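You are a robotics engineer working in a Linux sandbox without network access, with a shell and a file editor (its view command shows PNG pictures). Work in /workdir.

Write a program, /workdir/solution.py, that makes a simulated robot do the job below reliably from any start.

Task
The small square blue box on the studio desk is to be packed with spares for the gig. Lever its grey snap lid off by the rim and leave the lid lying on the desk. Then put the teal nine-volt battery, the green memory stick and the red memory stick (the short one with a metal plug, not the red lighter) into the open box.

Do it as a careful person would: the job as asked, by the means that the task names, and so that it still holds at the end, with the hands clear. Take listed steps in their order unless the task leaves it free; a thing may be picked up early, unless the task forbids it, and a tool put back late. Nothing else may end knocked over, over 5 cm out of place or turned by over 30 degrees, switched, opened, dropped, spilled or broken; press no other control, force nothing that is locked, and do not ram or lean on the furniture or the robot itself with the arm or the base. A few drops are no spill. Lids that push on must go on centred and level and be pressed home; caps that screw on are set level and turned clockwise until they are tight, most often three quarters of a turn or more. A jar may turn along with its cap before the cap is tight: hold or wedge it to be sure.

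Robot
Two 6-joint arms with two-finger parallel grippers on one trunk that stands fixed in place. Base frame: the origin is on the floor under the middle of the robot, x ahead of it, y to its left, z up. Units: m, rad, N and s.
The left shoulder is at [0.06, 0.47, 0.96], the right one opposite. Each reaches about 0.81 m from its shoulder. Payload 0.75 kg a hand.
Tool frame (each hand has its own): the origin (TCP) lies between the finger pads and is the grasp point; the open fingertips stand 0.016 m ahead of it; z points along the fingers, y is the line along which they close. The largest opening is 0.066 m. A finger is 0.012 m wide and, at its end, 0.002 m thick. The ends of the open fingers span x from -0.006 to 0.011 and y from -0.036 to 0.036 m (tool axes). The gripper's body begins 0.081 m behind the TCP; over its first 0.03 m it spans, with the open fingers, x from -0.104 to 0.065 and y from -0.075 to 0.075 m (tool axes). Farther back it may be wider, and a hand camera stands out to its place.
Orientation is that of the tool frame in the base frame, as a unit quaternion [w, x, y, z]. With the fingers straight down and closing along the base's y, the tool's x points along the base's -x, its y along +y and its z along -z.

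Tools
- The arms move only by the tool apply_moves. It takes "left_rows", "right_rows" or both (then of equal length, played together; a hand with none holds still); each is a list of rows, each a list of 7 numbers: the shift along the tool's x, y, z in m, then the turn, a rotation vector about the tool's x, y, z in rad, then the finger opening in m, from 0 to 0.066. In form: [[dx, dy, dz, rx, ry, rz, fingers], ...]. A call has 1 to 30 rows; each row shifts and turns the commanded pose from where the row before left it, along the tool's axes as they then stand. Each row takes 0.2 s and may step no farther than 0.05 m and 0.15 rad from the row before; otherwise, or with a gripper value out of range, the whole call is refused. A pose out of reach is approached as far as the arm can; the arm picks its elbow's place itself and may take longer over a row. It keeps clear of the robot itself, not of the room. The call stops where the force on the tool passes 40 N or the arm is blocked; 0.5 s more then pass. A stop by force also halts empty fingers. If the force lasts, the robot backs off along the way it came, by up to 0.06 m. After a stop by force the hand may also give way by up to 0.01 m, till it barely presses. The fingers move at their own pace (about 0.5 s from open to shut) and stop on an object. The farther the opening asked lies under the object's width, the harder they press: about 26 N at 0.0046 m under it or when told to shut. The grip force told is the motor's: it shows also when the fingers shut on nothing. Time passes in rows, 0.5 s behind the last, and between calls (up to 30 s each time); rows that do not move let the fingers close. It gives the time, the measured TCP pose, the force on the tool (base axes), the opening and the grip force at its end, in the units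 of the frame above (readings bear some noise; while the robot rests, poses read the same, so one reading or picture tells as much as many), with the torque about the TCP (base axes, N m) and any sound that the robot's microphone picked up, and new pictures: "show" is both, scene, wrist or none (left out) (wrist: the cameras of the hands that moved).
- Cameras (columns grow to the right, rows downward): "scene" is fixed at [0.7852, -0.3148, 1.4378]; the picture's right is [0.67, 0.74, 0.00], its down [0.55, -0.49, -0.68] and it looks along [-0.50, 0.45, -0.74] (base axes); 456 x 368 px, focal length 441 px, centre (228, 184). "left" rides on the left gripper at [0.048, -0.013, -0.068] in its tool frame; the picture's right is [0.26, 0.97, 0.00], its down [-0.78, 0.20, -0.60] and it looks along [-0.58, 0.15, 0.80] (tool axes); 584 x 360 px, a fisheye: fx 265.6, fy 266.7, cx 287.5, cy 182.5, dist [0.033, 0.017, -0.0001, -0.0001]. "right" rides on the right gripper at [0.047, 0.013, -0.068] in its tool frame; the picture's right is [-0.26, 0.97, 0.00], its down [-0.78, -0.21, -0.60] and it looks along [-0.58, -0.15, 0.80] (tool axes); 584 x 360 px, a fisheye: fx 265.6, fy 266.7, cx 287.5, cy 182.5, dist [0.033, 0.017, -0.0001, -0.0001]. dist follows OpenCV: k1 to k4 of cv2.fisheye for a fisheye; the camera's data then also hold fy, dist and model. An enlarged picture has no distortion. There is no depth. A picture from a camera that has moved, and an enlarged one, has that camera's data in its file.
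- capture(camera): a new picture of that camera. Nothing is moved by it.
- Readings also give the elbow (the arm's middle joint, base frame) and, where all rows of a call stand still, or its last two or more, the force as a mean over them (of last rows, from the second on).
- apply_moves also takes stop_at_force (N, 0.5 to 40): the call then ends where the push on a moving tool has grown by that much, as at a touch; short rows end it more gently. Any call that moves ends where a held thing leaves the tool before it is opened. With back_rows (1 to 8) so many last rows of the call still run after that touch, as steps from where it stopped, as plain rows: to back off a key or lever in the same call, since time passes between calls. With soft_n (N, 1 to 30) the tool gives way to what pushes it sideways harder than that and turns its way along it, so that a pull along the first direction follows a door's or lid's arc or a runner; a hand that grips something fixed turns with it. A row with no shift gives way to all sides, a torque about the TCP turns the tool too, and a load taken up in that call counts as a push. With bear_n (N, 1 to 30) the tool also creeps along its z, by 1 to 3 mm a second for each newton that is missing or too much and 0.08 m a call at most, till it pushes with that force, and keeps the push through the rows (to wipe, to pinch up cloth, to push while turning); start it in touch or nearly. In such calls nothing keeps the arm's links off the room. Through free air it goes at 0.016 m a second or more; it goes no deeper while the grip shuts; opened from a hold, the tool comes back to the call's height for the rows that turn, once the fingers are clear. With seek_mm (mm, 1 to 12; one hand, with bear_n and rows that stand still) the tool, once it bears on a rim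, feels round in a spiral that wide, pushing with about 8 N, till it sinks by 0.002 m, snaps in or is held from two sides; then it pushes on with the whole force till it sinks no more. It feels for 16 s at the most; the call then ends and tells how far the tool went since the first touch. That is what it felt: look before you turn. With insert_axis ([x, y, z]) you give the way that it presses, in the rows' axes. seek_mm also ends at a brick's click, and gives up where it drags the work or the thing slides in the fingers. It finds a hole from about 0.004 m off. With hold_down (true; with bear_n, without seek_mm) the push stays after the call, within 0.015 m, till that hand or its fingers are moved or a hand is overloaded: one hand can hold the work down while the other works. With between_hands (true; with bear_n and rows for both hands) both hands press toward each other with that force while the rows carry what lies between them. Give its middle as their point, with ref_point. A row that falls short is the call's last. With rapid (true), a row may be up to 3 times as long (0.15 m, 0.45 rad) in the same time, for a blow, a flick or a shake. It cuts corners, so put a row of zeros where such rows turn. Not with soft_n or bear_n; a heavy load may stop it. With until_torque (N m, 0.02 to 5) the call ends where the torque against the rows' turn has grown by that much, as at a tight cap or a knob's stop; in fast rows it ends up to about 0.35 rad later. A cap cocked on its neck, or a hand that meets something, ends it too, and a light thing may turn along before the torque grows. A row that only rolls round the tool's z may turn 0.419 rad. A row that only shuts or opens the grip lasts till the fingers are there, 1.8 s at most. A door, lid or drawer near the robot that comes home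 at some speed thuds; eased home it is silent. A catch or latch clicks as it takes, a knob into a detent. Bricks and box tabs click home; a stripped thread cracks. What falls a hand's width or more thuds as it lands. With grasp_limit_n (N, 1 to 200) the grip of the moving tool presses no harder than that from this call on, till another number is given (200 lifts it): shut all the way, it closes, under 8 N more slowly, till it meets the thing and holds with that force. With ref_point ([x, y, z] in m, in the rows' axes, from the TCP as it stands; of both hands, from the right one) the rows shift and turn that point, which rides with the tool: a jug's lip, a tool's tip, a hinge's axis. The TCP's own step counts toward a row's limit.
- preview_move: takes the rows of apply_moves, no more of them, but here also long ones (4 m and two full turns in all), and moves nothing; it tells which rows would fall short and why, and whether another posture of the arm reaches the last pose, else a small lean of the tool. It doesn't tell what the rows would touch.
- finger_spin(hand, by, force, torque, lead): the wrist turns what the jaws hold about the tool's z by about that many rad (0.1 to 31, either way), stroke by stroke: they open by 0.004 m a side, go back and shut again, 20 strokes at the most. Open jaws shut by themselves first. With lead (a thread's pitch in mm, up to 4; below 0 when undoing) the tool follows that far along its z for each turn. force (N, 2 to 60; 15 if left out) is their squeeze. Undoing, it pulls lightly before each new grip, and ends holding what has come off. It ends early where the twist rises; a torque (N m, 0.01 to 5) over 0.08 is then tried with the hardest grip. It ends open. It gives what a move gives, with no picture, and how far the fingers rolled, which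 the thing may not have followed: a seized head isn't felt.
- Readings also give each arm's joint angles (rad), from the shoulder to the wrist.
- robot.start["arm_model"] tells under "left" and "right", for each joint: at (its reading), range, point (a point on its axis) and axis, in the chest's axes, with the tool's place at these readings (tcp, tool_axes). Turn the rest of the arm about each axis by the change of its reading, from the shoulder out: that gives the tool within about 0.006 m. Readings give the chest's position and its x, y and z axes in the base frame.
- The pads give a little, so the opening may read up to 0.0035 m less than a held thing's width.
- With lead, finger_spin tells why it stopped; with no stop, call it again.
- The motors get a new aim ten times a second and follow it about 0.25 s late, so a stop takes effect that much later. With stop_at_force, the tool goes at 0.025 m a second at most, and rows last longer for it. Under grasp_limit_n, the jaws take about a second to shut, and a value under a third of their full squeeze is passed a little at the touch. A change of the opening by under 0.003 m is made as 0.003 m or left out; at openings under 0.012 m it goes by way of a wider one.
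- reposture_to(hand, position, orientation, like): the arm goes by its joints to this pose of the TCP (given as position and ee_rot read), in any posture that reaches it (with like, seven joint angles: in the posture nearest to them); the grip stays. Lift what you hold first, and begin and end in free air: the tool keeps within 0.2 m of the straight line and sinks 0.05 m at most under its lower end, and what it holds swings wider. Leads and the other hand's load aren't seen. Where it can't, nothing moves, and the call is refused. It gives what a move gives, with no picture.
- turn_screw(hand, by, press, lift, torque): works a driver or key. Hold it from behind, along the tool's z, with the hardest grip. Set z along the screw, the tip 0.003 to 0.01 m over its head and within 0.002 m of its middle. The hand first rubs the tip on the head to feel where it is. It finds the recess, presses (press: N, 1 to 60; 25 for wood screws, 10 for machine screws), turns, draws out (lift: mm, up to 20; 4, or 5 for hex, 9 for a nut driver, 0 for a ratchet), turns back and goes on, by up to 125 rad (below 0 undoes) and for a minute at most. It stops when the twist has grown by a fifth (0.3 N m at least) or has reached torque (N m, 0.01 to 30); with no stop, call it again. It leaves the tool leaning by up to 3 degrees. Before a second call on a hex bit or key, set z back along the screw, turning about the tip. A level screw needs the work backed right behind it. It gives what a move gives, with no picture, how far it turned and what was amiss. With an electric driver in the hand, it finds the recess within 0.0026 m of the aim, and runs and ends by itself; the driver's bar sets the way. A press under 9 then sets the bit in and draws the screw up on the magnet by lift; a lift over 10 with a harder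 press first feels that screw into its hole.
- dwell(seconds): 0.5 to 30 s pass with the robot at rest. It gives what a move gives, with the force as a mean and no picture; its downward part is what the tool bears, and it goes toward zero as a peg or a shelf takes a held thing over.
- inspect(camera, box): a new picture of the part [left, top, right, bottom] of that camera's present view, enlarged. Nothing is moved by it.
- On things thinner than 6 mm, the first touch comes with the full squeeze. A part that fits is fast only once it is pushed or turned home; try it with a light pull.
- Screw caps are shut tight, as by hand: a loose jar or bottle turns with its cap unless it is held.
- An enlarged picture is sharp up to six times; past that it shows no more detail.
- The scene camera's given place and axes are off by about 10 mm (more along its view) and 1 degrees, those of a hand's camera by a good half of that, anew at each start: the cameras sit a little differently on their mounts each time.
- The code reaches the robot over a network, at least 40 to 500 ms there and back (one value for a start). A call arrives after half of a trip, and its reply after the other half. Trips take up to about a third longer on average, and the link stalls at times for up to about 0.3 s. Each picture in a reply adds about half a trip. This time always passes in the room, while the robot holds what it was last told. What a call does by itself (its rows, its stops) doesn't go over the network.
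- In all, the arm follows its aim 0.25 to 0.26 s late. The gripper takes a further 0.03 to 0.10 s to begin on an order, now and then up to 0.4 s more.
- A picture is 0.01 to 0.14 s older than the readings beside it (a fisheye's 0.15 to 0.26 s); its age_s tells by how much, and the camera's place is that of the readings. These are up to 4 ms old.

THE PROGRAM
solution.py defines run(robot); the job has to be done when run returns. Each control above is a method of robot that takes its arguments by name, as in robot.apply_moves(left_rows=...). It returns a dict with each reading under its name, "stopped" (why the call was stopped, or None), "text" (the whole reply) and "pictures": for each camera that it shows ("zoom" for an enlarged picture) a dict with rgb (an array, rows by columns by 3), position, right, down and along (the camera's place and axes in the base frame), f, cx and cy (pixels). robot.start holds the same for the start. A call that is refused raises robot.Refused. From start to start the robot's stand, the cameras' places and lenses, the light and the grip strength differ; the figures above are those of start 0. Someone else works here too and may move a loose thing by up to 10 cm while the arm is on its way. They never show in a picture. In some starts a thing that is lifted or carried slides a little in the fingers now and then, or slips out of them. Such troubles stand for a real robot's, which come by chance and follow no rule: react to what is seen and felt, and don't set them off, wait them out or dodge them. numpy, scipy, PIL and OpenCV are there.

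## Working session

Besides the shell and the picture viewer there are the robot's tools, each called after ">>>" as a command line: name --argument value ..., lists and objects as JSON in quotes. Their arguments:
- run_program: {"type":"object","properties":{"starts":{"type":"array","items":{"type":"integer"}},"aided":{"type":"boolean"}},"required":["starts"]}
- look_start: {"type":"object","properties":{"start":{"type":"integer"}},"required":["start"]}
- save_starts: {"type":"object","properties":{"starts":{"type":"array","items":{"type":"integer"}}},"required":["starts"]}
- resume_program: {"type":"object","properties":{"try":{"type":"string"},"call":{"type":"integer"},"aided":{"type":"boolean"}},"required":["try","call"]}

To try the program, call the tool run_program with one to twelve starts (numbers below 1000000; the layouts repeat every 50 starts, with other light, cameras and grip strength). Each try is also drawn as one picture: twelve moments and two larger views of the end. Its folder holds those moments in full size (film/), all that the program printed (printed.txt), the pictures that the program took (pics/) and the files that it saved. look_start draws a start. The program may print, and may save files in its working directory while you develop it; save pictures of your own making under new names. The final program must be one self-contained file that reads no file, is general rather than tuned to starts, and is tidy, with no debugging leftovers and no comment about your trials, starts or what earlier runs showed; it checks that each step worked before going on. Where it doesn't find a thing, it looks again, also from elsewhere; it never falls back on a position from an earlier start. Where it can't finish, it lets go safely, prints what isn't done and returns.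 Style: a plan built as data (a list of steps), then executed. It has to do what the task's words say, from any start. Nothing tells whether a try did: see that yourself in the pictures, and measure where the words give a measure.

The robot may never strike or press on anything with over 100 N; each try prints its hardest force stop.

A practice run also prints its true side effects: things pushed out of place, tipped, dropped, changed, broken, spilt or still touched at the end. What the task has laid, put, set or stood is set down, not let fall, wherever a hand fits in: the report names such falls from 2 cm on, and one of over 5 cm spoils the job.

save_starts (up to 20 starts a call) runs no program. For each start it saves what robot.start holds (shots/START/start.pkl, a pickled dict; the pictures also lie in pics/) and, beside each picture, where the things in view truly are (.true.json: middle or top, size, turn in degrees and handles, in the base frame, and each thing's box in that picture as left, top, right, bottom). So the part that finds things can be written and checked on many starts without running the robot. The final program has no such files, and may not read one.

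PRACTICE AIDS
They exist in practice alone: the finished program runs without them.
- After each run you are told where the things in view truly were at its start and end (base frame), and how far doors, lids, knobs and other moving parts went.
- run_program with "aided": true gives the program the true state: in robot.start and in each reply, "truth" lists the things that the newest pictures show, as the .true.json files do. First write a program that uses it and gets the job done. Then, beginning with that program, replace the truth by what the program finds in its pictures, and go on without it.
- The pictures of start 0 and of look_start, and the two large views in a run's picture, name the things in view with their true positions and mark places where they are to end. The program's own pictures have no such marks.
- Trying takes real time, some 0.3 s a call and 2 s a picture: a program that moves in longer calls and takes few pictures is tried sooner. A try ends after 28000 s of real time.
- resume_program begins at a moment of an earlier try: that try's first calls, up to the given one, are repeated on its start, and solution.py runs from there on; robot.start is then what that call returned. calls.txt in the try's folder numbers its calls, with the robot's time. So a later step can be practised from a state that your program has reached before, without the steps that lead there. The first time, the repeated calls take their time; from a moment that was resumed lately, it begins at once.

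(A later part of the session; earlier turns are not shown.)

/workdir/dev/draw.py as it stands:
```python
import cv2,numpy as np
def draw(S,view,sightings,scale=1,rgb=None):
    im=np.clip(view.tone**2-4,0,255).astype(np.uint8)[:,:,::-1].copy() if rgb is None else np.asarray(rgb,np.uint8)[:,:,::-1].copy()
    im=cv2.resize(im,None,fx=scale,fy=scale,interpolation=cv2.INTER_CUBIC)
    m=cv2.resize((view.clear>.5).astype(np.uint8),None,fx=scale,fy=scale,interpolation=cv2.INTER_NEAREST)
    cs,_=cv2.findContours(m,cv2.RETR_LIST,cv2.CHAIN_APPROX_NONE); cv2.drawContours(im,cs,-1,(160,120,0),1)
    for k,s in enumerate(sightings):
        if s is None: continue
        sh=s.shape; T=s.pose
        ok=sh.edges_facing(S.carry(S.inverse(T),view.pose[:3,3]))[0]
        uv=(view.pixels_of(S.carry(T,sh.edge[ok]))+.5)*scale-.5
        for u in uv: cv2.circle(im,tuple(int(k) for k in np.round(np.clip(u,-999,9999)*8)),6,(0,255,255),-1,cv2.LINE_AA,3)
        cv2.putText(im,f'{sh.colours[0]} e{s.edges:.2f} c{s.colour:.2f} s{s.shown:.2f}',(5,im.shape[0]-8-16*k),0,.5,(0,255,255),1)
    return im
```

```bash
cd /workdir && sed -n 1,380p src/b_robot.py
```

```text
# ---------------------------------------------------------------- bare places on the desk

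DESK_CELL = 0.003
DESK_PATCH = grid(*[np.arange(-0.24, 0.2401, DESK_CELL)] * 2, [0.0])[:, :, 0]


def bare_desk(sights):
    """A map around the box, from (view, box pose) pairs: 1 where the desk is bare, 0.5 where unseen."""
    radius = np.linalg.norm(DESK_PATCH, axis=-1)
    ring = (radius > 0.055) & (radius < 0.085)
    bare = np.full(radius.shape, -1.0)
    for view, box in sights:
        view.hide(box.shape.solids(box.pose, 0.004))
        pixels = view.pixels_of(box.pose[:3, 3] + DESK_PATCH)
        seen = view.sample(view.clear, pixels) > 0.99
        if (seen & ring).sum() < 100:
            continue
        a, b, light = (view.sample(channel, pixels) for channel in view.hue)
        like_desk = seen
        for channel, tolerance in ((a, 0.35), (b, 0.15), (np.log(light + 8), 0.85)):
            like_desk = like_desk & (abs(channel - np.median(channel[seen & ring])) < tolerance)
        slope = np.linalg.norm(np.gradient(view.sample(view.tone, pixels), axis=(0, 1)), axis=(0, 3))
        smooth = like_desk & (slope < 0.6)
        _, regions = cv2.connectedComponents(smooth.astype(np.uint8), connectivity=4)
        joined = smooth & np.isin(regions, regions[ring])
        bare = np.where(seen, np.maximum(bare, joined), bare)
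    return np.where(radius < 0.05, 0, np.where(bare < 0, 0.5, bare))


def bare_spots(bare, radius, wanted):
    """Offsets from the box, ordered by how bare the desk is around them and how near they are to `wanted`."""
    cells = int(radius / DESK_CELL)
    disc = cv2.getStructuringElement(cv2.MORPH_ELLIPSE, (2 * cells + 1,) * 2).astype(float)
    share = cv2.filter2D(bare, -1, disc / disc.sum(), borderType=cv2.BORDER_CONSTANT)
    cost = (1 - share + 3 * np.linalg.norm(DESK_PATCH - wanted, axis=-1))[::2, ::2].ravel()
    good = share[::2, ::2].ravel() > 0.6
    return DESK_PATCH[::2, ::2].reshape(-1, 3)[good][np.argsort(cost[good])]


# ---------------------------------------------------------------- the arms

FULL_OPENING = 0.066
SPARE_REACH = 0.042  # nearer to full stretch, the joints' friction reads as a large force
SPARE_LEAD = np.array([3, 6, 0, 6, 12, 12, 12]) / 1000


def aimed(azimuth, pitch, roll=0):
    """Fingers toward the azimuth and `pitch` degrees below the horizon. At roll 0 the jaws close level."""
    return yawed(azimuth) @ turn([0, np.radians(pitch - 90), 0]) @ np.diag([-1.0, 1, -1]) @ yawed(roll)


def tips_at(rotation, place):
    return pose(rotation, place - rotation @ TIP)


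def backed_off(tool, distance):
    return shifted(tool, -distance * tool[:3, 2])


class Arm:
    """What is known of one arm. Poses are in the base frame as this arm's own camera sees it."""

    def __init__(self, name, start):
        model = start["arm_model"][name]
        self.name, self.side = name, 1 if name == "left" else -1
        self.chain = np.vstack([model["point"], model["tcp"]]) + start["chest position"]
        self.axes, self.chain_angles = np.array(model["axis"]), np.array(model["at"])
        self.shoulder, elbow, wrist, tcp = self.chain[[1, 3, 5, 7]]
        self.span = np.linalg.norm(elbow - self.shoulder) + np.linalg.norm(wrist - elbow)
        self.hand_length = np.linalg.norm(tcp - wrist)
        self.read(start)
        self.command, self.opening = self.reading, float(np.clip(self.width, 0, FULL_OPENING))
        self.mount = inverse(self.reading) @ View(start["pictures"][name]).pose
        self.level = np.eye(3)
        self.load = None

    def read(self, reply):
        w, x, y, z = reply[self.name + "_ee_rot"]
        self.reading = pose(Rotation.from_quat([x, y, z, w]).as_matrix(), reply[self.name + "_position"])
        self.angles = np.array(reply[self.name + "_joint angles"])
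        self.width, self.squeeze = reply[self.name + "_gripper_width"], reply[self.name + "_finger_force"]

    @property
    def tool(self):
        return pose(self.level @ self.reading[:3, :3], self.reading[:3, 3])

    def jacobian(self, angles):
        chain, axes = self.chain.copy(), self.axes.copy()
        for j, angle in enumerate(angles - self.chain_angles):
            rotation = turn(axes[j] * angle)
            chain[j:], axes[j:] = chain[j] + (chain[j:] - chain[j]) @ rotation.T, axes[j:] @ rotation.T
        return np.hstack([np.cross(axes, chain[-1] - chain[:-1]), axes]).T

    def command_for(self, goal):
        """The command that brings the tool to the goal, though each joint trails it by its friction and sag."""
        goal, angles = pose(self.level.T @ goal[:3, :3], goal[:3, 3]), self.angles
        lead = np.linalg.pinv(self.jacobian(angles), 0.01) @ twist(self.reading, self.command)
        for _ in range(10):
            jacobian = self.jacobian(angles)
            way = np.linalg.pinv(jacobian, 0.01) @ twist(self.reading, goal)
            angles = angles + way / 10
        reach = np.linalg.norm(backed_off(goal, self.hand_length)[:2, 3] - self.shoulder[:2])
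        onward = np.array([2.5, 21 - 25 * reach, 0, 7, 0, 0, 0]) / 1000
        back = np.array([-2.0, 19 - 100 * reach, 0, -7, 0, 0, 0]) / 1000
        lead = np.clip(lead, back - SPARE_LEAD, onward + SPARE_LEAD)
        lead = np.where((way > 0.001) & (onward > 0), np.maximum(lead, onward), lead)
        lead = np.where((way < -0.001) & (back < 0), np.minimum(lead, back), lead)
        return nudged(goal, jacobian @ lead)

    def bearing(self, place):
        return np.degrees(np.arctan2(*(place - self.shoulder)[1::-1]))

    def reaches(self, tool, spare=SPARE_REACH):
        return np.linalg.norm(backed_off(tool, self.hand_length)[:3, 3] - self.shoulder) < self.span - spare

    def steepest(self, place, azimuth):
        """The steepest pitch at which the fingertips reach the place and a little above it, or 0."""
        if abs(wrapped(azimuth - self.bearing(place))) > 100:
            return 0
        pitches = np.arange(42, 91, 2)
        fingers = np.exp(1j * np.radians(azimuth)) * np.cos(np.radians(pitches))
        fingers = np.c_[fingers.real, fingers.imag, -np.sin(np.radians(pitches))]
        wrists = place + 0.05 * UP - (self.hand_length + TIP_Z) * fingers
        return int(pitches[np.linalg.norm(wrists - self.shoulder, axis=1) < self.span - SPARE_REACH].max(initial=0))

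    def view(self, picture):
        view = View(picture)
        view.pose = self.tool @ self.mount
        view.hide([moved_solid(self.tool, solid) for solid in finger_solids(max(self.width, 0))])
        return view

    def level_by(self, upright_thing):
        """Corrects the hand's tilt from a thing that stands upright, and gives that thing's corrected pose."""
        tilt = turn(np.cross(upright_thing[:3, 2], UP))
        in_tool = inverse(self.tool) @ upright_thing
        self.level = tilt @ self.level
        return self.tool @ in_tool

    @property
    def holds_something(self):
        return self.squeeze > 3 and self.width > 0.003

    def holds(self, width):
        return self.holds_something and abs(self.width - width) < 0.006


# ---------------------------------------------------------------- planning grips and placings

Thing = namedtuple("Thing", "name shapes")
Grip = namedtuple("Grip", "angle pitch")
Load = namedtuple("Load", "shape in_tool width pitch taken_at")

INNER_HALF, RIM, BOX_FLOOR = 0.033, 0.042, 0.004
LEAST_PACKING_PITCH = 64


def crosswise(grip):
    """Whether the jaws close on the item's ends rather than on its long sides."""
    return abs(wrapped(grip.angle, 180)) > 45


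def best_grip(arm, item):
    """The grip that best combines steep fingers with jaws square to the item's long sides, or None."""
    options = [Grip(side + skew, arm.steepest(item.pose[:3, 3], heading(item.pose) + side + skew))
               for side in (0, 90, 180, 270) for skew in (0, -6, 6, -12, 12)]
    merit = lambda grip: min(grip.pitch, 56) + 0.1 * grip.pitch - 0.6 * abs(wrapped(grip.angle, 90)) - 10 * crosswise(grip)
    return max((grip for grip in options if grip.pitch), key=merit, default=None)


def packing_grip(arm, item, box):
    """A grip with which the arm can both take the item and lower it level into the box, or None."""
    at_box = arm.steepest(box.pose[:3, 3], arm.bearing(box.pose[:3, 3])) - 2
    options = [Grip(side, min(arm.steepest(item.pose[:3, 3], heading(item.pose) + side), at_box)) for side in (0, 180)]
    return max((grip for grip in options if grip.pitch >= LEAST_PACKING_PITCH), key=lambda grip: grip.pitch, default=None)


def grip_pose(item, grip):
    """The tool's pose for the grip, with the lowest corner of the fingertips just over the item's underside."""
    rotation = aimed(heading(item.pose) + grip.angle, grip.pitch)
    height = max(item.shape.size[2] - 0.012, 0.002) + abs(rotation[2, 0]) * (TIP_FRONT - TIP[0])
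    return tips_at(rotation, item.pose[:3, 3] + height * UP)


def relay(arm, other, item, box, bare):
    """How one arm moves the item to a bare spot from which the other can pack it: (merit, grip, place, azimuth, pitch)."""
    grip, options = best_grip(arm, item), []
    offsets = bare_spots(bare, 0.04, [-0.075, 0.05 * arm.side, 0]) if grip else np.zeros((0, 3))
    for rank, offset in enumerate(offsets[abs(offsets @ box.pose[:3, :3]).max(1) > 0.076][:150]):
        place = box.pose[:3, 3] + offset
        for azimuth in range(-150, 151, 10):
            pitch = min(arm.steepest(place, azimuth), grip.pitch + 8)
            there = item._replace(pose=pose(yawed(azimuth - 90 * round(grip.angle / 90)), place))
            onward = pitch >= 50 and packing_grip(other, there, box)
            if onward:
                merit = min(pitch, 64) + 0.5 * min(onward.pitch, 80) - 0.3 * rank
                options.append((merit, grip._replace(pitch=min(grip.pitch, pitch)), place, azimuth, pitch))
    return max(options, key=lambda option: option[0], default=None)


def resting(load, rotation, place):
    """The tool's pose that has the load's middle over the place, and its lowest corner at that height."""
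    held = pose(rotation) @ load.in_tool
    return pose(rotation, place - np.r_[carry(held, load.shape.middle)[:2], carry(held, load.shape.corners)[:, 2].min()])


def near_walls(box, eye):
    """Those walls of the open box that stand between the eye and its inside."""
    sides = [box @ pose(yawed(yaw)) for yaw in range(0, 360, 90)]
    wall = cuboid([INNER_HALF - 0.001, -0.06, -0.01], [0.06, 0.06, RIM])
    return [moved_solid(side, wall) for side in sides if carry(inverse(side), eye)[0] > INNER_HALF]


def packing_pose(arm, load, box, bed):
    """The tool's pose in the box's frame that sets the load on the bed with the most room to the walls."""
    depth = np.arange(0, 0.05, 0.002)[:, None]
    fingers = np.vstack([[x, side * (load.width / 2 + 0.003), TIP_Z] + depth * [flare, side * FLARE_OUT, -1]
                         for side in (-1, 1) for x, flare in ((TIP_FRONT, FLARE_FRONT), (TIP_BACK, -FLARE_BACK))])
    options = []
    for azimuth in range(-180, 180, 10):
        swing = abs(wrapped(heading(box) + azimuth - arm.bearing(box[:3, 3])))
        for gap, slant in product(np.arange(0.002, 0.015, 0.003), (0, 4, 8)) if swing < 95 else ():
            tool = resting(load, aimed(azimuth, load.pitch - slant), (bed + gap) * UP)
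            body, tips = carry(tool @ load.in_tool, load.shape.corners), carry(tool, fingers)
            points = np.vstack([body + 0.003, body - 0.003, tips[tips[:, 2] < RIM + 0.002]])[:, :2]
            room = INNER_HALF - np.ptp(points, axis=0).max() / 2
            tool = shifted(tool, -np.r_[points.max(0) + points.min(0), 0] / 2)
            if arm.reaches(shifted(box @ tool, 0.05 * UP), SPARE_REACH - 0.004):
                options.append((min(room, 0.006) - 0.25 * gap - 4e-4 * slant - 1e-5 * swing, tool))
    if not options:
        raise Setback("the box is out of reach")
    return max(options, key=lambda option: option[0])[1]


# ---------------------------------------------------------------- the job

class Setback(Exception):
    """A step did not work out; it may be tried again."""


BOX = Thing("box", (SHUT_BOX, OPEN_BOX))
BOX_LID = Thing("lid", (LID,))
NINE_VOLT = Thing("battery", (BATTERY, BATTERY_ON_EDGE))
GREEN = Thing("green memory stick", (GREEN_STICK,))
RED = Thing("red memory stick", (RED_STICK,))

USUAL_DESK_HEIGHT = 0.75
NEAR, IN_HAND = Spread(0.007, 0.007, 0.04, 0.08), Spread(0.003, 0.003, 0.12, 0.04)
IN_BOX = Spread(0.008, 0.006, 0.15, 0.3)

# Where each hand's lower fingertip goes on the way to the lid: (out from the box's middle, over the desk).
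LEVER_STATIONS = [((0.085, 0.110), (0.075, 0.120)), ((0.065, 0.065), (0.060, 0.082)),
                  ((0.048, 0.043), (0.045, 0.060)), ((0.0385, 0.0365), (0.0395, 0.0475))]
WEDGE_OPENING, LEVER_PITCH = 0.045, 32
PUSH_OPENING, PUSH_PITCH = 0.018, 40
LEAST_BITE, PINCHED_RIM = 0.012, 0.018
HARDEST_BEARING = 0.04  # how far the two commands together lie inside the box


def squared(box):
    """The box's pose, turned by quarter turns to lie as nearly along the base's axes as it can."""
    return pose(yawed(wrapped(heading(box.pose), 90)), box.pose[:3, 3])


class Job:
    def __init__(self, robot):
        self.robot = robot
        self.left, self.right = self.arms = Arm("left", robot.start), Arm("right", robot.start)
        self.known, self.ruled_out = {}, set()
        self.desk = USUAL_DESK_HEIGHT
        self.bed = BOX_FLOOR
        self.swing = 0
        self.searches = Counter()
        self.to_pack, self.handled = [NINE_VOLT, GREEN, RED], set()

    # ---- moving

    def drive(self, commands, openings=None, step=0.04, rest=0, pictures=False):
        """Moves the hands in straight lines to the commanded poses; gives the robot's last reply."""
        for arm, opening in (openings or {}).items():
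            arm.opening = opening
        for _ in range(8):
            turns = {arm: Rotation.from_matrix(arm.command[:3, :3].T @ goal[:3, :3]).as_rotvec()
                     for arm, goal in commands.items()}
            count = int(max(max(apart(arm.command, goal) / step, np.linalg.norm(turns[arm]) / 0.12)
                            for arm, goal in commands.items())) + 1
            now, rows = min(count, 30 - rest), {}
            for arm, goal in commands.items():
                shift, own = (goal[:3, 3] - arm.command[:3, 3]) / count, []
                for _ in range(now):
                    own.append([*(shift @ arm.command[:3, :3]), *(turns[arm] / count), arm.opening])
                    arm.command = pose(arm.command[:3, :3] @ turn(turns[arm] / count), arm.command[:3, 3] + shift)
                rows[arm.name + "_rows"] = np.array(own + [[0] * 6 + [arm.opening]] * rest).tolist()
            reply = self.robot.apply_moves(**rows, show="wrist" if pictures and now == count else "none")
            for arm in self.arms:
                arm.read(reply)
            stop = reply["stopped"] or next((key for key in reply if "out of reach" in key), None)
            if stop:
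                for arm in self.arms if reply["stopped"] else commands:
                    arm.command = arm.reading
                if "left the tool" not in stop or any(arm.load for arm in commands):
                    raise Setback(stop)
            elif now == count:
                return reply
        raise Setback("the way is too long")

    def go(self, goals, openings=None, step=0.04, within=None, pictures=False):
        """Brings the tools to the goals, correcting from the readings till they are `within` that distance."""
        sinking = [arm for arm, goal in goals.items() if (arm.tool - goal)[2, 3] > max(0.012, 0.45 * apart(arm.tool, goal))]
        for _ in range(3 if within else 1):
            reply = self.drive({arm: arm.command_for(goal) for arm, goal in goals.items()}, openings, step,
                               rest=1, pictures=pictures and not within)
            if not within or all(apart(arm.tool, goal) < within for arm, goal in goals.items()):
                break
        if pictures and not within:
            # A free descent shows how far the command truly is from where it was reckoned to be.
            for arm in sinking:
                arm.command = shifted(arm.command, np.clip((arm.tool - goals[arm])[:3, 3], -0.004, 0.004))
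        return self.look(*goals, reply=reply) if pictures else None

    def set_jaws(self, arm, opening):
        self.drive({arm: arm.command}, {arm: opening}, rest=2)

    def rise(self, arm, height=0.11, step=0.025):
        """Lifts the tool straight up till it is at least that high over the desk."""
        for _ in range(3):
            missing = self.desk + height - arm.tool[2, 3]
            if missing < 0.007:
                break
            goal = shifted(arm.tool, missing * UP)
            while not arm.reaches(goal, 0.02):
                goal = shifted(goal, 0.003 * unit(arm.shoulder - goal[:3, 3]))
            self.go({arm: goal}, step=step)

    def touch_down(self, arm, goal):
        """Lowers the tool to the goal, and on till what it holds comes to rest."""
        for deeper in (0, 0.006, 0.012, 0.018):
            aim = shifted(goal, -deeper * UP)
            self.go({arm: aim}, step=0.006)
            if (arm.tool - aim)[2, 3] > 0.0025:
                break

    def park(self, *arms):
        for arm in arms or self.arms:
            home = pose(aimed(0, 90), [0.3, 0.3 * arm.side, self.desk + 0.24])
            if apart(arm.tool, home) > 0.05:
                self.rise(arm, 0.13)
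                arm.level = np.eye(3)
                self.go({arm: home})

    def take_turn(self, arm):
        """Gets the other arm out of the way, and this one high enough to travel."""
        self.park(self.left if arm is self.right else self.right)
        self.rise(arm, 0.12)

    # ---- looking

    def look(self, *arms, reply=None):
        pictures = (reply or {}).get("pictures") or {}
        return {arm: arm.view(pictures.get(arm.name) or self.robot.capture(camera=arm.name)["pictures"][arm.name])
                for arm in arms}

    def scene(self):
        return View(self.robot.capture(camera="scene")["pictures"]["scene"])

    def spot(self, view, thing, expected=None):
        """The thing in this view, near where it is expected or else anywhere on the desk; or None."""
        floor, doubt = (self.desk, 0.018) if thing is BOX else (self.desk + 0.02, 0.045)
        doubt = doubt if view.fisheye is not None else max(doubt, 0.035)
        stands = lambda seen: abs(seen.pose[2, 3] - floor) < doubt and lean(seen.pose) < 20
        near = expected and best_sighting(view, expected.shape, [expected.pose] * 3, NEAR)
        options = [near] if plausible(near) and stands(near) else []
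        if not options or (worth(near) < 0.55 and near.edges < 0.85):
            for shape in (shape for shape in thing.shapes if shape not in self.ruled_out):
                spread = Spread(shape.size[1] / 5, 0.55 * doubt, 0.04, 0.5 if shape.size[0] == shape.size[1] else 2.0)
                seen = best_sighting(view, shape, likely_places(view, shape, floor), spread)
                if convincing(seen) and stands(seen):
                    options.append(seen)
        return max(options, key=worth, default=None)
```

```bash
cd /workdir && sed -n 380,760p src/b_robot.py
```

```text
        return max(options, key=worth, default=None)

    def note(self, arm, view, thing, expected=None):
        """Looks for the thing in a hand's view and remembers it where it is seen."""
        seen = self.spot(view, thing, expected or self.known.get(thing))
        if seen is None:
            return None
        if thing is BOX:
            place = arm.level_by(seen.pose)
            view.pose, self.desk = arm.tool @ arm.mount, self.desk + 0.3 * (place[2, 3] - self.desk)
        else:
            place = pose(seen.pose[:3, :3], carry(seen.pose, seen.shape.middle) - seen.shape.middle)
        self.known[thing] = seen._replace(pose=upright(place))
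        return self.known[thing]

    def follow(self, arm, view, thing, before, tolerance):
        """The thing as the hand sees it now, provided that it is still about where it was before."""
        seen = self.note(arm, view, thing, before)
        if seen is None:
            self.known.pop(thing, None)
            raise Setback(f"the {thing.name} is not where it was")
        if apart(seen.pose, before.pose) > tolerance or seen.shape is not before.shape:
            raise Setback(f"the {thing.name} has moved")
        return seen

    def lookout(self, arm, x, y):
        place = np.array([x, y, self.desk + 0.19])
        return tips_at(aimed(0, min(max(arm.steepest(place, 0), 50), 80)), place)

    def find(self, thing, around=None):
        """Where the thing is, as last seen or by looking from one place after another."""
        if thing not in self.known:
            hint = self.spot(self.scene(), thing) or around or self.known.get(BOX)
            x, y = hint.pose[:2, 3] if hint else (0.45, 0.0)
            places = [(x - 0.06, y), (x - 0.1, -y)] + [(x, y) for x in (0.38, 0.3, 0.46) for y in (-0.13, 0.13)]
            self.searches[thing] += 1
            for x, y in np.roll(places, -(self.searches[thing] // 3), axis=0):
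                arm = self.left if y > 0 else self.right
                lookout = self.lookout(arm, x, y)
                if arm.reaches(lookout):
                    self.take_turn(arm)
                    view = self.go({arm: lookout}, {arm: 0.05}, pictures=True)[arm]
                    if self.note(arm, view, thing):
                        for other in set(self.to_pack) - set(self.known):
                            seen = self.note(arm, view, other)
                            if seen and seen.shown < 0.85:
                                del self.known[other]
                        break
            else:
                raise Setback(f"the {thing.name} is nowhere in sight")
        return self.known[thing]

    def survey(self, arm):
        """Looks at the box from above and from the scene camera; gives the box and the map of bare desk."""
        x, y = self.find(BOX).pose[:2, 3]
        self.take_turn(arm)
        view = self.go({arm: self.lookout(arm, x - 0.08, y + 0.03 * arm.side)}, {arm: 0.06}, pictures=True)[arm]
        box = self.note(arm, view, BOX)
        if box is None:
            del self.known[BOX]
            raise Setback("the box is not where it was")
        scene = self.scene()
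        from_afar = self.spot(scene, BOX, box)
        return box, bare_desk([(view, box)] + ([(scene, from_afar)] if from_afar else []))

    # ---- steps: getting ready

    def calibrate(self):
        """Finds where each hand's camera sits, from the fingertips' outlines at several openings."""
        shots = {arm: [] for arm in self.arms}
        for opening, shift in ((0.06, 0.0), (0.045, -0.02), (0.025, -0.02)):
            reply = self.drive({arm: shifted(arm.command, [shift, 0, 0.005]) for arm in self.arms},
                               dict.fromkeys(self.arms, opening), rest=3, pictures=True)
            for arm in self.arms:
                shots[arm].append((View(reply["pictures"][arm.name]), arm.width))
        for arm in self.arms:
            mount, share = fit_mount(shots[arm], inverse(arm.reading) @ shots[arm][-1][0].pose)
            if share < 0.55:
                raise Setback(f"the {arm.name} camera does not show its fingertips clearly")
            arm.mount = mount

    # ---- steps: the lid

    def open_box(self):
        box, bare = self.survey(self.left)
        if box.shape is SHUT_BOX:
            frames = self.close_in(box)
            bite = self.spring_snap(frames)
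            self.lever_up()
            self.lay_lid(frames[self.left], bite, bare)
        self.check_lid()

    def lever_pose(self, arm, frame, out, height):
        """The hand comes from its own side with one finger over the other; the lower tip is at the given place."""
        opening, swing, pitch = (WEDGE_OPENING, 0, LEVER_PITCH) if arm is self.left else (PUSH_OPENING, self.swing, PUSH_PITCH)
        rotation = aimed(-arm.side * (90 - swing), pitch, -90 * arm.side)
        to_upper = rotation[:, 1] * np.sign(rotation[2, 1]) * opening / 2
        return frame @ tips_at(rotation, [0, out * arm.side, height] + to_upper)

    def close_in(self, box):
        """Brings a left fingertip under the near rim and the right ones onto the far rim, looking on the way."""
        for self.swing in range(0, 36, 5):
            if self.right.reaches(self.lever_pose(self.right, squared(box), 0.03, 0.05), 0.075):
                break
        if not all(arm.reaches(self.lever_pose(arm, squared(box), 0.03, 0.05), 0.02) for arm in self.arms):
            raise Setback("the box is out of reach")
        seen = dict.fromkeys(self.arms, box)
        for k, station in enumerate(LEVER_STATIONS):
            views = self.go({arm: self.lever_pose(arm, squared(seen[arm]), *place)
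                             for arm, place in zip(self.arms, station)},
                            {self.left: WEDGE_OPENING, self.right: PUSH_OPENING}, step=0.012 if k else 0.04,
                            pictures=True)
            seen = {arm: self.follow(arm, views[arm], BOX, seen[arm], 0.012 if k else 0.05) for arm in self.arms}
        return {arm: squared(seen[arm]) for arm in self.arms}

    def spring_snap(self, frames):
        """Bears on the far rim, against the finger braced under the near one, and lifts till the snap lets go.

        Both fingertips are kept just over the height at which they began, so that the box neither is held
        down nor tips. Gives how far the freed lid overhangs the left fingertip.
        """
        left, right = self.arms
        marks = {arm: inverse(frames[arm]) @ self.lever_pose(arm, frames[arm], 0, 0) for arm in self.arms}
        tip = lambda arm: (inverse(frames[arm]) @ arm.tool)[:3, 3] - marks[arm][:3, 3]
        lead = lambda arm: (arm.command - arm.reading)[:3, 3] @ frames[arm][:3, :3]
        wanted, sprung = {arm: tip(arm)[2] + 0.0015 for arm in self.arms}, False
        for _ in range(40):
            overhang = 0.071 - tip(left)[1] + tip(right)[1]
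            if overhang > LEAST_BITE:
                return overhang
            if lead(right)[1] - lead(left)[1] > HARDEST_BEARING:
                break
            low = {arm: wanted[arm] - tip(arm)[2] for arm in self.arms}
            if sprung or overhang > 0.006:
                steps = {left: (0, 0), right: (0.003, 0)}
            else:
                slack = max(0.010 - lead(left)[2], 0) * (low[left] > 0)
                steps = {left: (-0.0012, 0.001 + min(slack, 0.007) + np.clip(0.6 * low[left], -0.002, 0.002)),
                         right: (0.0012, np.clip(0.001 + 2 * low[right], -0.003, 0.005))}
            commands = {}
            for arm, (along, lift) in steps.items():
                shift = [-0.5 * abs(along) - np.clip(0.3 * tip(arm)[0], -0.001, 0.001), along, lift]
                commands[arm] = shifted(arm.command, frames[arm][:3, :3] @ shift)
            reply = self.drive(commands, {arm: arm.width for arm in self.arms}, rest=1)
            sprung = sprung or "pop" in (reply.get("heard") or "")
        raise Setback("the lid's snap did not let go")

    def lever_up(self):
        """Pinches the freed rim and lifts it, so that the lid swings up about its far edge and comes away."""
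        left, right = self.arms
        self.go({right: shifted(right.tool, 0.02 * UP)}, step=0.02)
        self.go({right: backed_off(shifted(right.tool, 0.04 * UP), 0.05)})
        self.set_jaws(left, 0.034)
        self.set_jaws(left, 0.0)
        left.load = Load(LID, None, PINCHED_RIM, LEVER_PITCH, left.tool)
        self.rise(left, 0.108, step=0.008)
        self.check_load(left, BOX_LID)

    def lay_lid(self, frame, bite, bare):
        """Sets the lid's low edge on a bare spot, lowers the rim on the finger under it and draws that out."""
        left, back = self.left, frame[:3, 1]
        spots = [spot for spot in bare_spots(bare, 0.05, 0.11 * back) if spot @ back > 0.09 or abs(spot @ frame[:3, 0]) > 0.09]
        if not spots:
            raise Setback("there is no room for the lid")
        target = shifted(frame, spots[0])
        out = LID.size[1] / 2 - bite
        edge_drop = (LID.size[1] - bite) * np.sin(np.radians(LEVER_PITCH + 3))
        jaws = (WEDGE_OPENING - left.width) / 2 * np.array([np.sin(np.radians(LEVER_PITCH)), -np.cos(np.radians(LEVER_PITCH))])
        over = self.lever_pose(left, target, *([out, 0] + jaws))
        self.go({left: shifted(over, (left.tool[2, 3] - over[2, 3]) * UP)}, step=0.02)
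        self.check_load(left, BOX_LID)
        self.go({left: shifted(over, edge_drop * UP)}, step=0.012)
        left.load = None
        self.set_jaws(left, 0.03)
        lowered = self.lever_pose(left, target, out + 0.006, 0.003)
        self.go({left: lowered}, {left: WEDGE_OPENING}, step=0.006)
        self.go({left: shifted(lowered, 0.05 * back)}, step=0.01)
        self.go({left: shifted(lowered, 0.07 * back + 0.025 * UP)}, step=0.015)
        self.known[BOX_LID] = Sighting(LID, target, 1, 1, 1)
        self.known[BOX] = self.known[BOX]._replace(shape=OPEN_BOX)

    def check_lid(self):
        box, _ = self.survey(self.left)
        lid = self.note(self.left, self.look(self.left)[self.left], BOX_LID)
        if box.shape is not OPEN_BOX or lid is None or abs(lid.pose[2, 3] - box.pose[2, 3]) > 0.012:
            raise Setback("the lid is not lying on the desk")
        self.ruled_out.add(SHUT_BOX)

    # ---- steps: the spares

    def pack(self, thing):
        inside = thing in self.handled and thing not in self.known and self.look_into_box(self.left, thing)
        if not inside:
            if self.packer(thing) is None:
                self.pass_over(thing)
            arm, grip = self.packer(thing) or (None, None)
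            if arm is None:
                raise Setback(f"no hand reaches both the {thing.name} and the box")
            self.pick(arm, thing, grip)
            self.lower_into_box(arm, thing)
            inside = self.look_into_box(arm, thing)
        if not inside:
            raise Setback(f"the {thing.name} is not seen in the box")
        self.bed += thing.shapes[0].size[2]
        self.to_pack.remove(thing)

    def packer(self, thing):
        box, item = self.find(BOX), self.find(thing)
        options = [(arm, packing_grip(arm, item, box)) for arm in self.arms]
        return max((option for option in options if option[1]), key=lambda option: option[1].pitch, default=None)

    def pick(self, arm, thing, grip):
        item = self.known[thing]
        width, azimuth = item.shape.size[0 if crosswise(grip) else 1], heading(item.pose) + grip.angle
        opening = min(width + 0.022, FULL_OPENING)
        self.take_turn(arm)
        for distance, tolerance in ((0.11, 0.035), (0.06, 0.02), (0.028, 0.012), (0, 0.008)):
            goal = backed_off(grip_pose(item, grip), distance)
            view = self.go({arm: goal}, {arm: opening}, step=0.04 if distance > 0.1 else 0.012,
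                           within=None if distance else 0.003, pictures=True)[arm]
            item = self.follow(arm, view, thing, item, tolerance)
            grip = grip._replace(angle=grip.angle + 180 * round(wrapped(azimuth - heading(item.pose) - grip.angle) / 180))
        in_tool = inverse(arm.tool) @ item.pose @ pose(yawed(wrapped(grip.angle, 90)))
        in_tool = shifted(in_tool, [0, -carry(in_tool, item.shape.middle)[1], 0])
        arm.load = Load(item.shape, in_tool, width, grip.pitch, arm.tool)
        self.handled.add(thing)
        del self.known[thing]
        self.set_jaws(arm, 0.0)
        if not arm.holds(width):
            raise Setback(f"the fingers missed the {thing.name}")
        self.rise(arm, max(0.082, arm.tool[2, 3] - self.desk + 0.025), step=0.015)
        self.check_load(arm, thing)

    def check_load(self, arm, thing, view=None):
        """Makes sure that the thing is still held, sees how it lies in the fingers and masks it in the view."""
        if not arm.holds(arm.load.width):
            raise Setback(f"the {thing.name} slipped out of the fingers")
        if view:
            seen = best_sighting(view, arm.load.shape, [arm.tool @ arm.load.in_tool] * 3, IN_HAND)
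            if plausible(seen):
                arm.load = arm.load._replace(in_tool=inverse(arm.tool) @ seen.pose)
            view.hide(arm.load.shape.solids(arm.tool @ arm.load.in_tool, 0.002))

    def let_go(self, arm):
        self.set_jaws(arm, min(arm.load.width + 0.007, FULL_OPENING))
        left_at = Sighting(arm.load.shape, arm.tool @ arm.load.in_tool, 1, 1, 1)
        arm.load = None
        self.rise(arm, 0.09)
        return left_at

    def pass_over(self, thing):
        """One hand moves the thing to a bare spot from which a hand can pack it."""
        box, bare = self.survey(self.left)
        options = [(arm, relay(arm, other, self.find(thing), box, bare)) for arm, other in (self.arms, self.arms[::-1])]
        if not any(plan for _, plan in options):
            del self.known[thing]
            raise Setback(f"the {thing.name} cannot be brought within reach")
        arm, (_, grip, place, azimuth, pitch) = max((o for o in options if o[1]), key=lambda option: option[1][0])
        self.pick(arm, thing, grip)
        goal = lambda: resting(arm.load, aimed(azimuth, pitch), np.r_[place[:2], self.desk])
        view = self.go({arm: shifted(goal(), 0.06 * UP)}, step=0.025, pictures=True)[arm]
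        self.check_load(arm, thing, view)
        self.go({arm: shifted(goal(), 0.015 * UP)}, step=0.012)
        self.touch_down(arm, goal())
        self.check_load(arm, thing)
        left_at = self.let_go(arm)
        self.known[thing] = left_at._replace(pose=upright(left_at.pose))

    def lower_into_box(self, arm, thing):
        box, depth = self.known[BOX], RIM - self.bed
        for distance, tolerance in ((0.035, 0.04), (0, 0.012)):
            goal = box.pose @ packing_pose(arm, arm.load, box.pose, self.bed)
            view = self.go({arm: backed_off(shifted(goal, (depth + 0.012) * UP), distance)},
                           step=0.025 if distance else 0.012, pictures=True)[arm]
            self.check_load(arm, thing, view)
            box = self.follow(arm, view, BOX, box, tolerance)
        goal = box.pose @ packing_pose(arm, arm.load, box.pose, self.bed)
        self.go({arm: shifted(goal, (depth + 0.002) * UP)}, step=0.008, within=0.0025)
        self.go({arm: goal}, step=0.008, within=0.003)
        self.check_load(arm, thing)
        self.let_go(arm)

    def look_into_box(self, arm, thing):
        """The thing as a hand sees it inside the box, below the rim; or None."""
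        place = self.find(BOX).pose[:3, 3]
        azimuth = arm.bearing(place)
        tool = tips_at(aimed(azimuth, max(arm.steepest(place + 0.04 * UP, azimuth), 50)), place + 0.085 * UP)
        self.take_turn(arm)
        view = self.go({arm: shifted(tool, yawed(azimuth) @ [-0.015, 0, 0])}, {arm: 0.062}, pictures=True)[arm]
        box = self.follow(arm, view, BOX, self.known[BOX], 0.04).pose
        view.hide(near_walls(box, view.pose[:3, 3]))
        guesses = [box @ pose(yawed(yaw), self.bed * UP) for yaw in range(0, 360, 45)]
        seen = max((best_sighting(view, shape, guesses, IN_BOX) for shape in thing.shapes), key=worth)
        middle = carry(inverse(box) @ seen.pose, seen.shape.middle)
        return seen if plausible(seen) and abs(middle[:2]).max() < INNER_HALF and -0.01 < middle[2] < RIM + 0.005 else None

    # ---- after a setback

    def recover(self):
        """Puts back what is still held and draws the hands out from wherever they are."""
        for arm in self.arms:
            if arm.load:
                self.drive({arm: arm.reading}, rest=3)
                if arm.holds_something and apart(arm.tool, arm.load.taken_at) > 0.012:
                    self.rise(arm, 0.085)
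                    self.go({arm: shifted(arm.load.taken_at, 0.04 * UP)}, step=0.025)
                    self.go({arm: arm.load.taken_at}, step=0.008)
                if arm.holds_something:
                    self.set_jaws(arm, min(arm.width + 0.01, FULL_OPENING))
                arm.load = None
        sideways = [arm for arm in self.arms if arm.tool[2, 3] < self.desk + 0.1 and abs(arm.tool[2, 1]) > 0.5]
        if sideways:
            self.drive({arm: arm.reading for arm in sideways}, {arm: max(arm.opening, 0.04) for arm in sideways}, rest=2)
            self.go({arm: shifted(arm.tool, 0.045 * arm.tool[:3, 2] * [-1, -1, -0.3]) for arm in sideways}, step=0.015)
        for arm in self.arms:
            self.rise(arm, 0.13)


Step = namedtuple("Step", "what action things")
TRIES = 8
PLAN = [
    Step("find where the hand cameras sit", Job.calibrate, ()),
    Step("lever the lid off and lay it on the desk", Job.open_box, ()),
    Step("put the battery into the box", Job.pack, (NINE_VOLT,)),
    Step("put the green memory stick into the box", Job.pack, (GREEN,)),
    Step("put the red memory stick into the box", Job.pack, (RED,)),
    Step("take the hands clear", Job.park, ()),
]


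def attempt(job, what, action, things=()):
    try:
        action(job, *things)
        return True
    except (Setback, job.robot.Refused) as setback:
        print(f"{what}: {setback}")
        return False


def carry_out(job, step):
    for _ in range(TRIES):
        if attempt(job, *step):
            return True
        any(attempt(job, "draw back", Job.recover) for _ in range(3))
    return False


def run(robot):
    job = Job(robot)
    for k, step in enumerate(PLAN):
        if not carry_out(job, step):
            attempt(job, *PLAN[-1])
            print("Not done:", "; ".join(left.what for left in PLAN[k:-1]))
            return
    print("Done.")
```

```bash
cd /workdir && cat dev/hook.py && cat dev/tr.sh && cat dev/sum.py && ls runs | tail -20 && cat build.sh
```

```text
# ======== development hook
import sys as _sys, pickle as _pk, time as _tm
_sys.path.insert(0,'/workdir/dev')
from draw import draw as _draw
np.set_printoptions(precision=1,suppress=True,linewidth=200)
class _NS: pass
_S=_NS(); _S.carry=carry; _S.inverse=inverse
_log=open('trace.txt','w'); _st=dict(n=0,k=0,truth='')
def _p(*a): print(f"[{_st['n']}]",*a,file=_log,flush=True)
def _i(v): return ','.join(f'{k*1e3:.0f}' for k in v)
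class _Robot:
    def __init__(s,r): s.r=r; s.start=r.start; s.Refused=r.Refused
    def __getattr__(s,name):
        def f(**kw):
            r=getattr(s.r,name)(**kw); _st['n']+=1
            if r.get('heard') or r.get('stopped'): _p('   HEARD',r.get('heard'),r.get('stopped'))
            if r.get('truth'):
                ts=[f"{t['name'].split()[-1]} {np.round(np.array(t['centre'])*1e3).astype(int).tolist()} y{t['yaw']:.0f} t{t['tilt']}" for t in r['truth'] if t['name'][:4] in('ear ','nine','memo')]
                new=[t for t in ts if t not in _st['truth']]
                if new: _p('      TRUE',' | '.join(new)); _st['truth']=ts
            return r
        return f
def _wrap(name):
    f=getattr(Job,name)
    def g(self,*a,**k):
        _p('==',name,*[getattr(x,'name',x if isinstance(x,Grip) else '') for x in a]); return f(self,*a,**k)
    setattr(Job,name,g)
for _n in 'survey close_in spring_snap lever_up lay_lid check_lid pick let_go pass_over lower_into_box look_into_box recover'.split():
    if hasattr(Job,_n): _wrap(_n)
_drive=Job.drive
def _d(self,commands,*a,**k):
    r={}
    try: r=_drive(self,commands,*a,**k); return r
    except Setback as e: _p('   STOP',e); raise
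    finally: _p('  ',' '.join(f"{x.name[0]} {_i(x.reading[:3,3])} lag {_i((x.reading-x.command)[:3,3])} w{x.width*1e3:.1f} f{x.squeeze:.0f}" for x in commands))
Job.drive=_d
_go=Job.go
def _g(self,goals,*a,**k):
    r=_go(self,goals,*a,**k)
    _p('      err',*[_i((x.tool-g)[:3,3]) for x,g in goals.items()])
    return r
Job.go=_g
_bs=best_sighting
def best_sighting(view,shape,guesses,spread):
    s=_bs(view,shape,guesses,spread); _st['k']+=1
    name=[k for k,v in globals().items() if v is shape][0]
    tag=f"v{_st['n']:03d}_{_st['k']:03d}_{name}"
    if s is not None:
        _p(f"      {tag} {'near' if spread is NEAR else 'hand' if spread is IN_HAND else 'inbox' if spread is IN_BOX else 'wide'} e{s.edges:.2f} c{s.colour:.2f} s{s.shown:.2f} at {_i(s.pose[:3,3])} yaw{heading(s.pose):.0f} lean{lean(s.pose):.0f} d {_i((s.pose-guesses[0])[:3,3])}")
    cv2.imwrite(tag+'.jpg',_draw(_S,view,[s],1,view.rgb),[cv2.IMWRITE_JPEG_QUALITY,88])
    _pk.dump(dict(pic=view.pic,pose=view.pose,clear=view.clear>.5,shape=name,guesses=guesses,spread=tuple(spread),got=s and s[1:]),open(tag+'.pkl','wb'))
    return s
_vi=View.__init__
def _v(self,picture): _vi(self,picture); self.rgb=picture['rgb']; self.pic=picture
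View.__init__=_v
_fm=fit_mount
def fit_mount(shots,nominal):
    T,q=_fm(shots,nominal); _p('   mount',(T-nominal)[:3,3]*1e3,round(q,2)); return T,q
_bd=bare_desk
def bare_desk(s):
    b=_bd(s); _st['k']+=1
    ims=[np.clip(v.sample(np.asarray(v.rgb,np.float32),v.pixels_of(x.pose[:3,3]+DESK_PATCH))*v.sample(v.clear,v.pixels_of(x.pose[:3,3]+DESK_PATCH))[...,None],0,255).astype(np.uint8)[:,:,::-1] for v,x in s]
    cv2.imwrite(f"bare{_st['n']:03d}.png",np.hstack([cv2.cvtColor((b*255).astype(np.uint8),cv2.COLOR_GRAY2BGR)]+ims)); return b
_run=run
def run(robot):
    t=_tm.process_time(); _run(_Robot(robot)); _p('cpu',_tm.process_time()-t)
#!/bin/bash
# tr.sh RUN from to width : compact trace
f=$(ls -d /workdir/runs/$1*|head -1)/trace.txt
awk -v a=${2:-0} -v b=${3:-9999} '{n=substr($1,2)+0} n>=a&&n<=b' $f | sed -e 's/  */ /g' -e 's/\[ /[/g' -e 's/ \]/]/g' -e 's/, /,/g' | awk '{ if ($2=="err") {$1=""; printf "%s", $0} else if ($2=="TRUE") {$1="";$2=""; printf "\n  T%s", $0} else printf "\n%s",$0 } END{print ""}' | sed -E 's/^\[[0-9]+\] v([0-9]+_[0-9]+)_/ v\1 /' | cut -c1-${4:-200}
import sys,glob,re
for pat in sys.argv[1:]:
  for d in sorted(glob.glob(f'/workdir/runs/{pat}*')):
    try: L=open(d+'/trace.txt').read().splitlines()
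    except FileNotFoundError: continue
    print('==',d.split('/')[-1],L[-1][:22])
    true={}; sec=''; prev=''; n=0
    for l in L:
        m=re.match(r'\[(\d+)\]\s+(.*)',l); c,t=m.group(1),m.group(2)
        if t.startswith('TRUE'):
            for x in t[5:].split(' | '): true[x.split()[0]]=x.replace(', ',',')
        elif t.startswith('=='):
            if sec=='spring_snap': print('  after',c,true.get('box'),true.get('lid'),'| steps',n)
            if sec=='lever_up': print('  lifted',c,true.get('box'),true.get('lid'))
            sec=t.split()[1]; n=0
        elif t.startswith('HEARD'):
            if 'pop' in t: print('  pop',c,'before:',re.sub(r' w\S+ f\d+','',prev),true.get('box','')[-8:])
            elif not(sec=='lever_up' and 'left the tool' in t): print('  ',c,sec,t[:90])
        elif re.match(r'[lr] \d',t): prev=t; n+=1
    try:
        for l in open(d+'/printed.txt'): print('  >',l.strip()[:130])
    except FileNotFoundError: pass
049_start1
050_start7
051_start12
051_start13
051_start14
051_start15
051_start16
051_start17
052_start18
052_start19
052_start20
052_start21
052_start22
052_start23
052_start24
052_start25
052_start26
052_start27
052_start28
052_start29
#!/bin/bash
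cd /workdir; cat src/a_vision.py src/b_robot.py > solution.py; [ "$1" = clean ] || cat dev/hook.py >> solution.py; python3 -m py_compile solution.py && wc -l solution.py
```

```bash
cd /workdir && python3 dev/sum.py 052 2>&1 | cut -c1-220 | head -120
```

```text
== 052_start18 [158] cpu 31.842654019
  pop 24 before: l 495,117,819 lag -3,12,-21 r 493,41,826 lag 8,-9,-8  y-88 t8
  after 24 box [489,73,771] y-89 t0 lid [488,94,810] y-93 t10 | steps 12
  lifted 29 box [492,86,771] y-86 t0 lid [492,94,840] y-91 t41
  > put the battery into the box: the battery has moved
  > Done.
== 052_start19 [185] cpu 40.547111105
  pop 21 before: l 496,164,821 lag -1,8,-14 r 497,80,829 lag 5,-9,-12  y-90 t2
  after 22 box [489,124,771] y-89 t0 lid [488,143,808] y-92 t6 | steps 10
  lifted 27 box [488,132,771] y-96 t0 lid [491,142,841] y-104 t40
  > put the green memory stick into the box: the green memory stick cannot be brought within reach
  > put the green memory stick into the box: the green memory stick cannot be brought within reach
  > put the green memory stick into the box: the green memory stick cannot be brought within reach
  > put the green memory stick into the box: the green memory stick cannot be brought within reach
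  > put the green memory stick into the box: the green memory stick cannot be brought within reach
  > Done.
== 052_start20 [106] cpu 24.147477495
  pop 21 before: l 382,107,816 lag -0,7,-8 r 393,39,823 lag 1,-9,-23  y-90 t0
  after 28 box [394,73,771] y-88 t0 lid [391,96,807] y-91 t17 | steps 16
  lifted 33 box [395,80,771] y-93 t0 lid [397,91,845] y-99 t39
  > put the red memory stick into the box: the red memory stick has moved
  > Done.
== 052_start21 [158] cpu 36.246654633
  pop 21 before: l 442,166,816 lag -2,8,-14 r 448,83,824 lag 3,-9,-22  y-91 t2
  after 22 box [464,130,771] y-60 t0 lid [466,134,807] y-104 t6 | steps 10
  lifted 27 box [465,141,771] y-56 t0 lid [472,134,842] y-102 t32
  > put the red memory stick into the box: the red memory stick has moved
  > Done.
== 052_start22 [94] cpu 23.079593315
  pop 23 before: l 438,64,814 lag 0,10,-15 r 450,-15,828 lag -0,-11,-22  y-90 t2
  after 23 box [438,22,771] y-89 t0 lid [438,37,808] y-90 t8 | steps 11
  lifted 29 box [438,25,771] y-88 t0 lid [442,27,845] y-90 t31
  > put the green memory stick into the box: the green memory stick has moved
  > put the green memory stick into the box: the green memory stick has moved
  > Done.
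== 052_start23 [153] cpu 33.812300812
  pop 22 before: l 454,117,825 lag 1,9,-17 r 444,34,822 lag 2,-8,-15  y-91 t2
  after 22 box [437,73,771] y-89 t0 lid [437,88,807] y-92 t6 | steps 10
  lifted 27 box [439,75,771] y-88 t0 lid [440,79,829] y-91 t32
  > lever the lid off and lay it on the desk: the lid is not lying on the desk
  > Done.
== 052_start24 [108] cpu 25.03922875
  pop 22 before: l 497,121,818 lag -2,11,-21 r 504,33,828 lag 6,-8,2  y-89 t4
  after 22 box [491,75,771] y-88 t0 lid [493,90,807] y-93 t6 | steps 10
  lifted 27 box [488,78,771] y-95 t0 lid [492,86,836] y-112 t40
   66 pick HEARD None stopped in row 6 (left hand): the held thing left the tool; the commanded pose 
   76 pick HEARD None stopped in row 4 (left hand): the force on the tool passed its limit at 40 N (t
   81 pick HEARD None stopped in row 4 (left hand): the force on the tool passed its limit at 40 N (t
   86 pick HEARD None stopped in row 4 (left hand): the force on the tool passed its limit at 40 N (t
   91 pick HEARD None stopped in row 4 (left hand): the force on the tool passed its limit at 40 N (t
   96 pick HEARD None stopped in row 4 (left hand): the force on the tool passed its limit at 40 N (t
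   101 pick HEARD None stopped in row 4 (left hand): the force on the tool passed its limit at 40 N (t
   106 pick HEARD None stopped in row 4 (left hand): the force on the tool passed its limit at 40 N (t
  > put the battery into the box: stopped in row 6 (left hand): the held thing left the tool; the commanded pose is now the measured o
  > put the battery into the box: stopped in row 4 (left hand): the force on the tool passed its limit at 40 N (the readings are from 
  > put the battery into the box: stopped in row 4 (left hand): the force on the tool passed its limit at 40 N (the readings are from 
  > put the battery into the box: stopped in row 4 (left hand): the force on the tool passed its limit at 40 N (the readings are from 
  > put the battery into the box: stopped in row 4 (left hand): the force on the tool passed its limit at 40 N (the readings are from 
  > put the battery into the box: stopped in row 4 (left hand): the force on the tool passed its limit at 40 N (the readings are from 
  > put the battery into the box: stopped in row 4 (left hand): the force on the tool passed its limit at 40 N (the readings are from 
  > put the battery into the box: stopped in row 4 (left hand): the force on the tool passed its limit at 40 N (the readings are from 
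  > Not done: put the battery into the box; put the green memory stick into the box; put the red memory stick into the box
== 052_start25 [69] cpu 49.1028893460
  pop 23 before: l 509,177,827 lag -1,12,-16 r 490,90,824 lag 6,-9,-2  y-90 t8
   28 spring_snap HEARD None stopped in row 2 (right hand): the force on the tool passed its limit at 40 N (
  after 28 box [500,133,777] y-87 t10 lid [500,140,810] y-97 t10 | steps 16
  after 48 box [525,133,771] y-78 t0 lid [525,133,805] y-127 t2 | steps 9
  lifted 53 box [528,125,771] y-77 t0 lid [529,116,803] y-146 t0
  > lever the lid off and lay it on the desk: stopped in row 2 (right hand): the force on the tool passed its limit at 40 N (the readi
  > lever the lid off and lay it on the desk: the lid slipped out of the fingers
  > lever the lid off and lay it on the desk: the box is out of reach
  > lever the lid off and lay it on the desk: the box is out of reach
  > lever the lid off and lay it on the desk: the box is out of reach
  > lever the lid off and lay it on the desk: the box is out of reach
  > lever the lid off and lay it on the desk: the box is out of reach
  > lever the lid off and lay it on the desk: the box is out of reach
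  > Not done: lever the lid off and lay it on the desk; put the battery into the box; put the green memory stick into the box; put the
== 052_start26 [225] cpu 98.81474624
  pop 21 before: l 391,117,815 lag 0,8,-6 r 388,41,817 lag 2,-9,-24  y-90 t3
  after 32 box [393,84,783] y-89 t25 lid [392,99,813] y-91 t23 | steps 20
  after 83 box [388,87,771] y-91 t0 lid [390,105,808] y-93 t5 | steps 10
  lifted 88 box [388,90,771] y-91 t0 lid [391,96,837] y-93 t31
   124 pick HEARD None stopped in row 1 (right hand): the force on the tool passed its limit at 40 N (
   176 pick HEARD None stopped in row 1 (right hand): the force on the tool passed its limit at 40 N (
   193 pick HEARD None stopped in row 1 (right hand): the force on the tool passed its limit at 40 N (
  > lever the lid off and lay it on the desk: the lid's snap did not let go
  > lever the lid off and lay it on the desk: the box has moved
  > lever the lid off and lay it on the desk: the box is not where it was
  > lever the lid off and lay it on the desk: the box has moved
  > put the green memory stick into the box: stopped in row 1 (right hand): the force on the tool passed its limit at 40 N (the readin
  > put the red memory stick into the box: the red memory stick has moved
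  > put the red memory stick into the box: the red memory stick has moved
  > put the red memory stick into the box: stopped in row 1 (right hand): the force on the tool passed its limit at 40 N (the readings
  > put the red memory stick into the box: stopped in row 1 (right hand): the force on the tool passed its limit at 40 N (the readings
  > put the red memory stick into the box: the red memory stick has moved
  > Done.
== 052_start27 [161] cpu 44.674897454
  pop 19 before: l 453,173,821 lag 1,6,-12 r 461,75,831 lag 1,-7,-12  y-90 t1
  after 21 box [441,125,771] y-89 t0 lid [439,144,807] y-99 t12 | steps 9
  lifted 26 box [442,136,771] y-95 t0 lid [444,141,840] y-113 t41
   48 pick HEARD None stopped in row 8 (right hand): the held thing left the tool; the commanded pose
  > put the battery into the box: stopped in row 8 (right hand): the held thing left the tool; the commanded pose is now the measured 
  > put the red memory stick into the box: the red memory stick has moved
  > Done.
== 052_start28 [109] cpu 29.55674825
  pop 24 before: l 455,70,825 lag 1,11,-11 r 459,-16,832 lag 1,-12,-19  y-89 t4
  after 29 box [446,28,771] y-88 t0 lid [444,44,811] y-92 t1 | steps 17
  lifted 34 box [447,31,771] y-92 t0 lid [447,36,839] y-104 t40
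  > put the battery into the box: the battery has moved
  > put the battery into the box: the battery has moved
  > Done.
== 052_start29 [158] cpu 29.295797491
  pop 22 before: l 437,113,816 lag -3,11,-18 r 446,38,822 lag 3,-8,-19  y-90 t2
  after 23 box [440,74,771] y-89 t0 lid [444,92,809] y-95 t8 | steps 11
  lifted 28 box [442,89,771] y-86 t0 lid [448,93,841] y-92 t40
  > Done.
```

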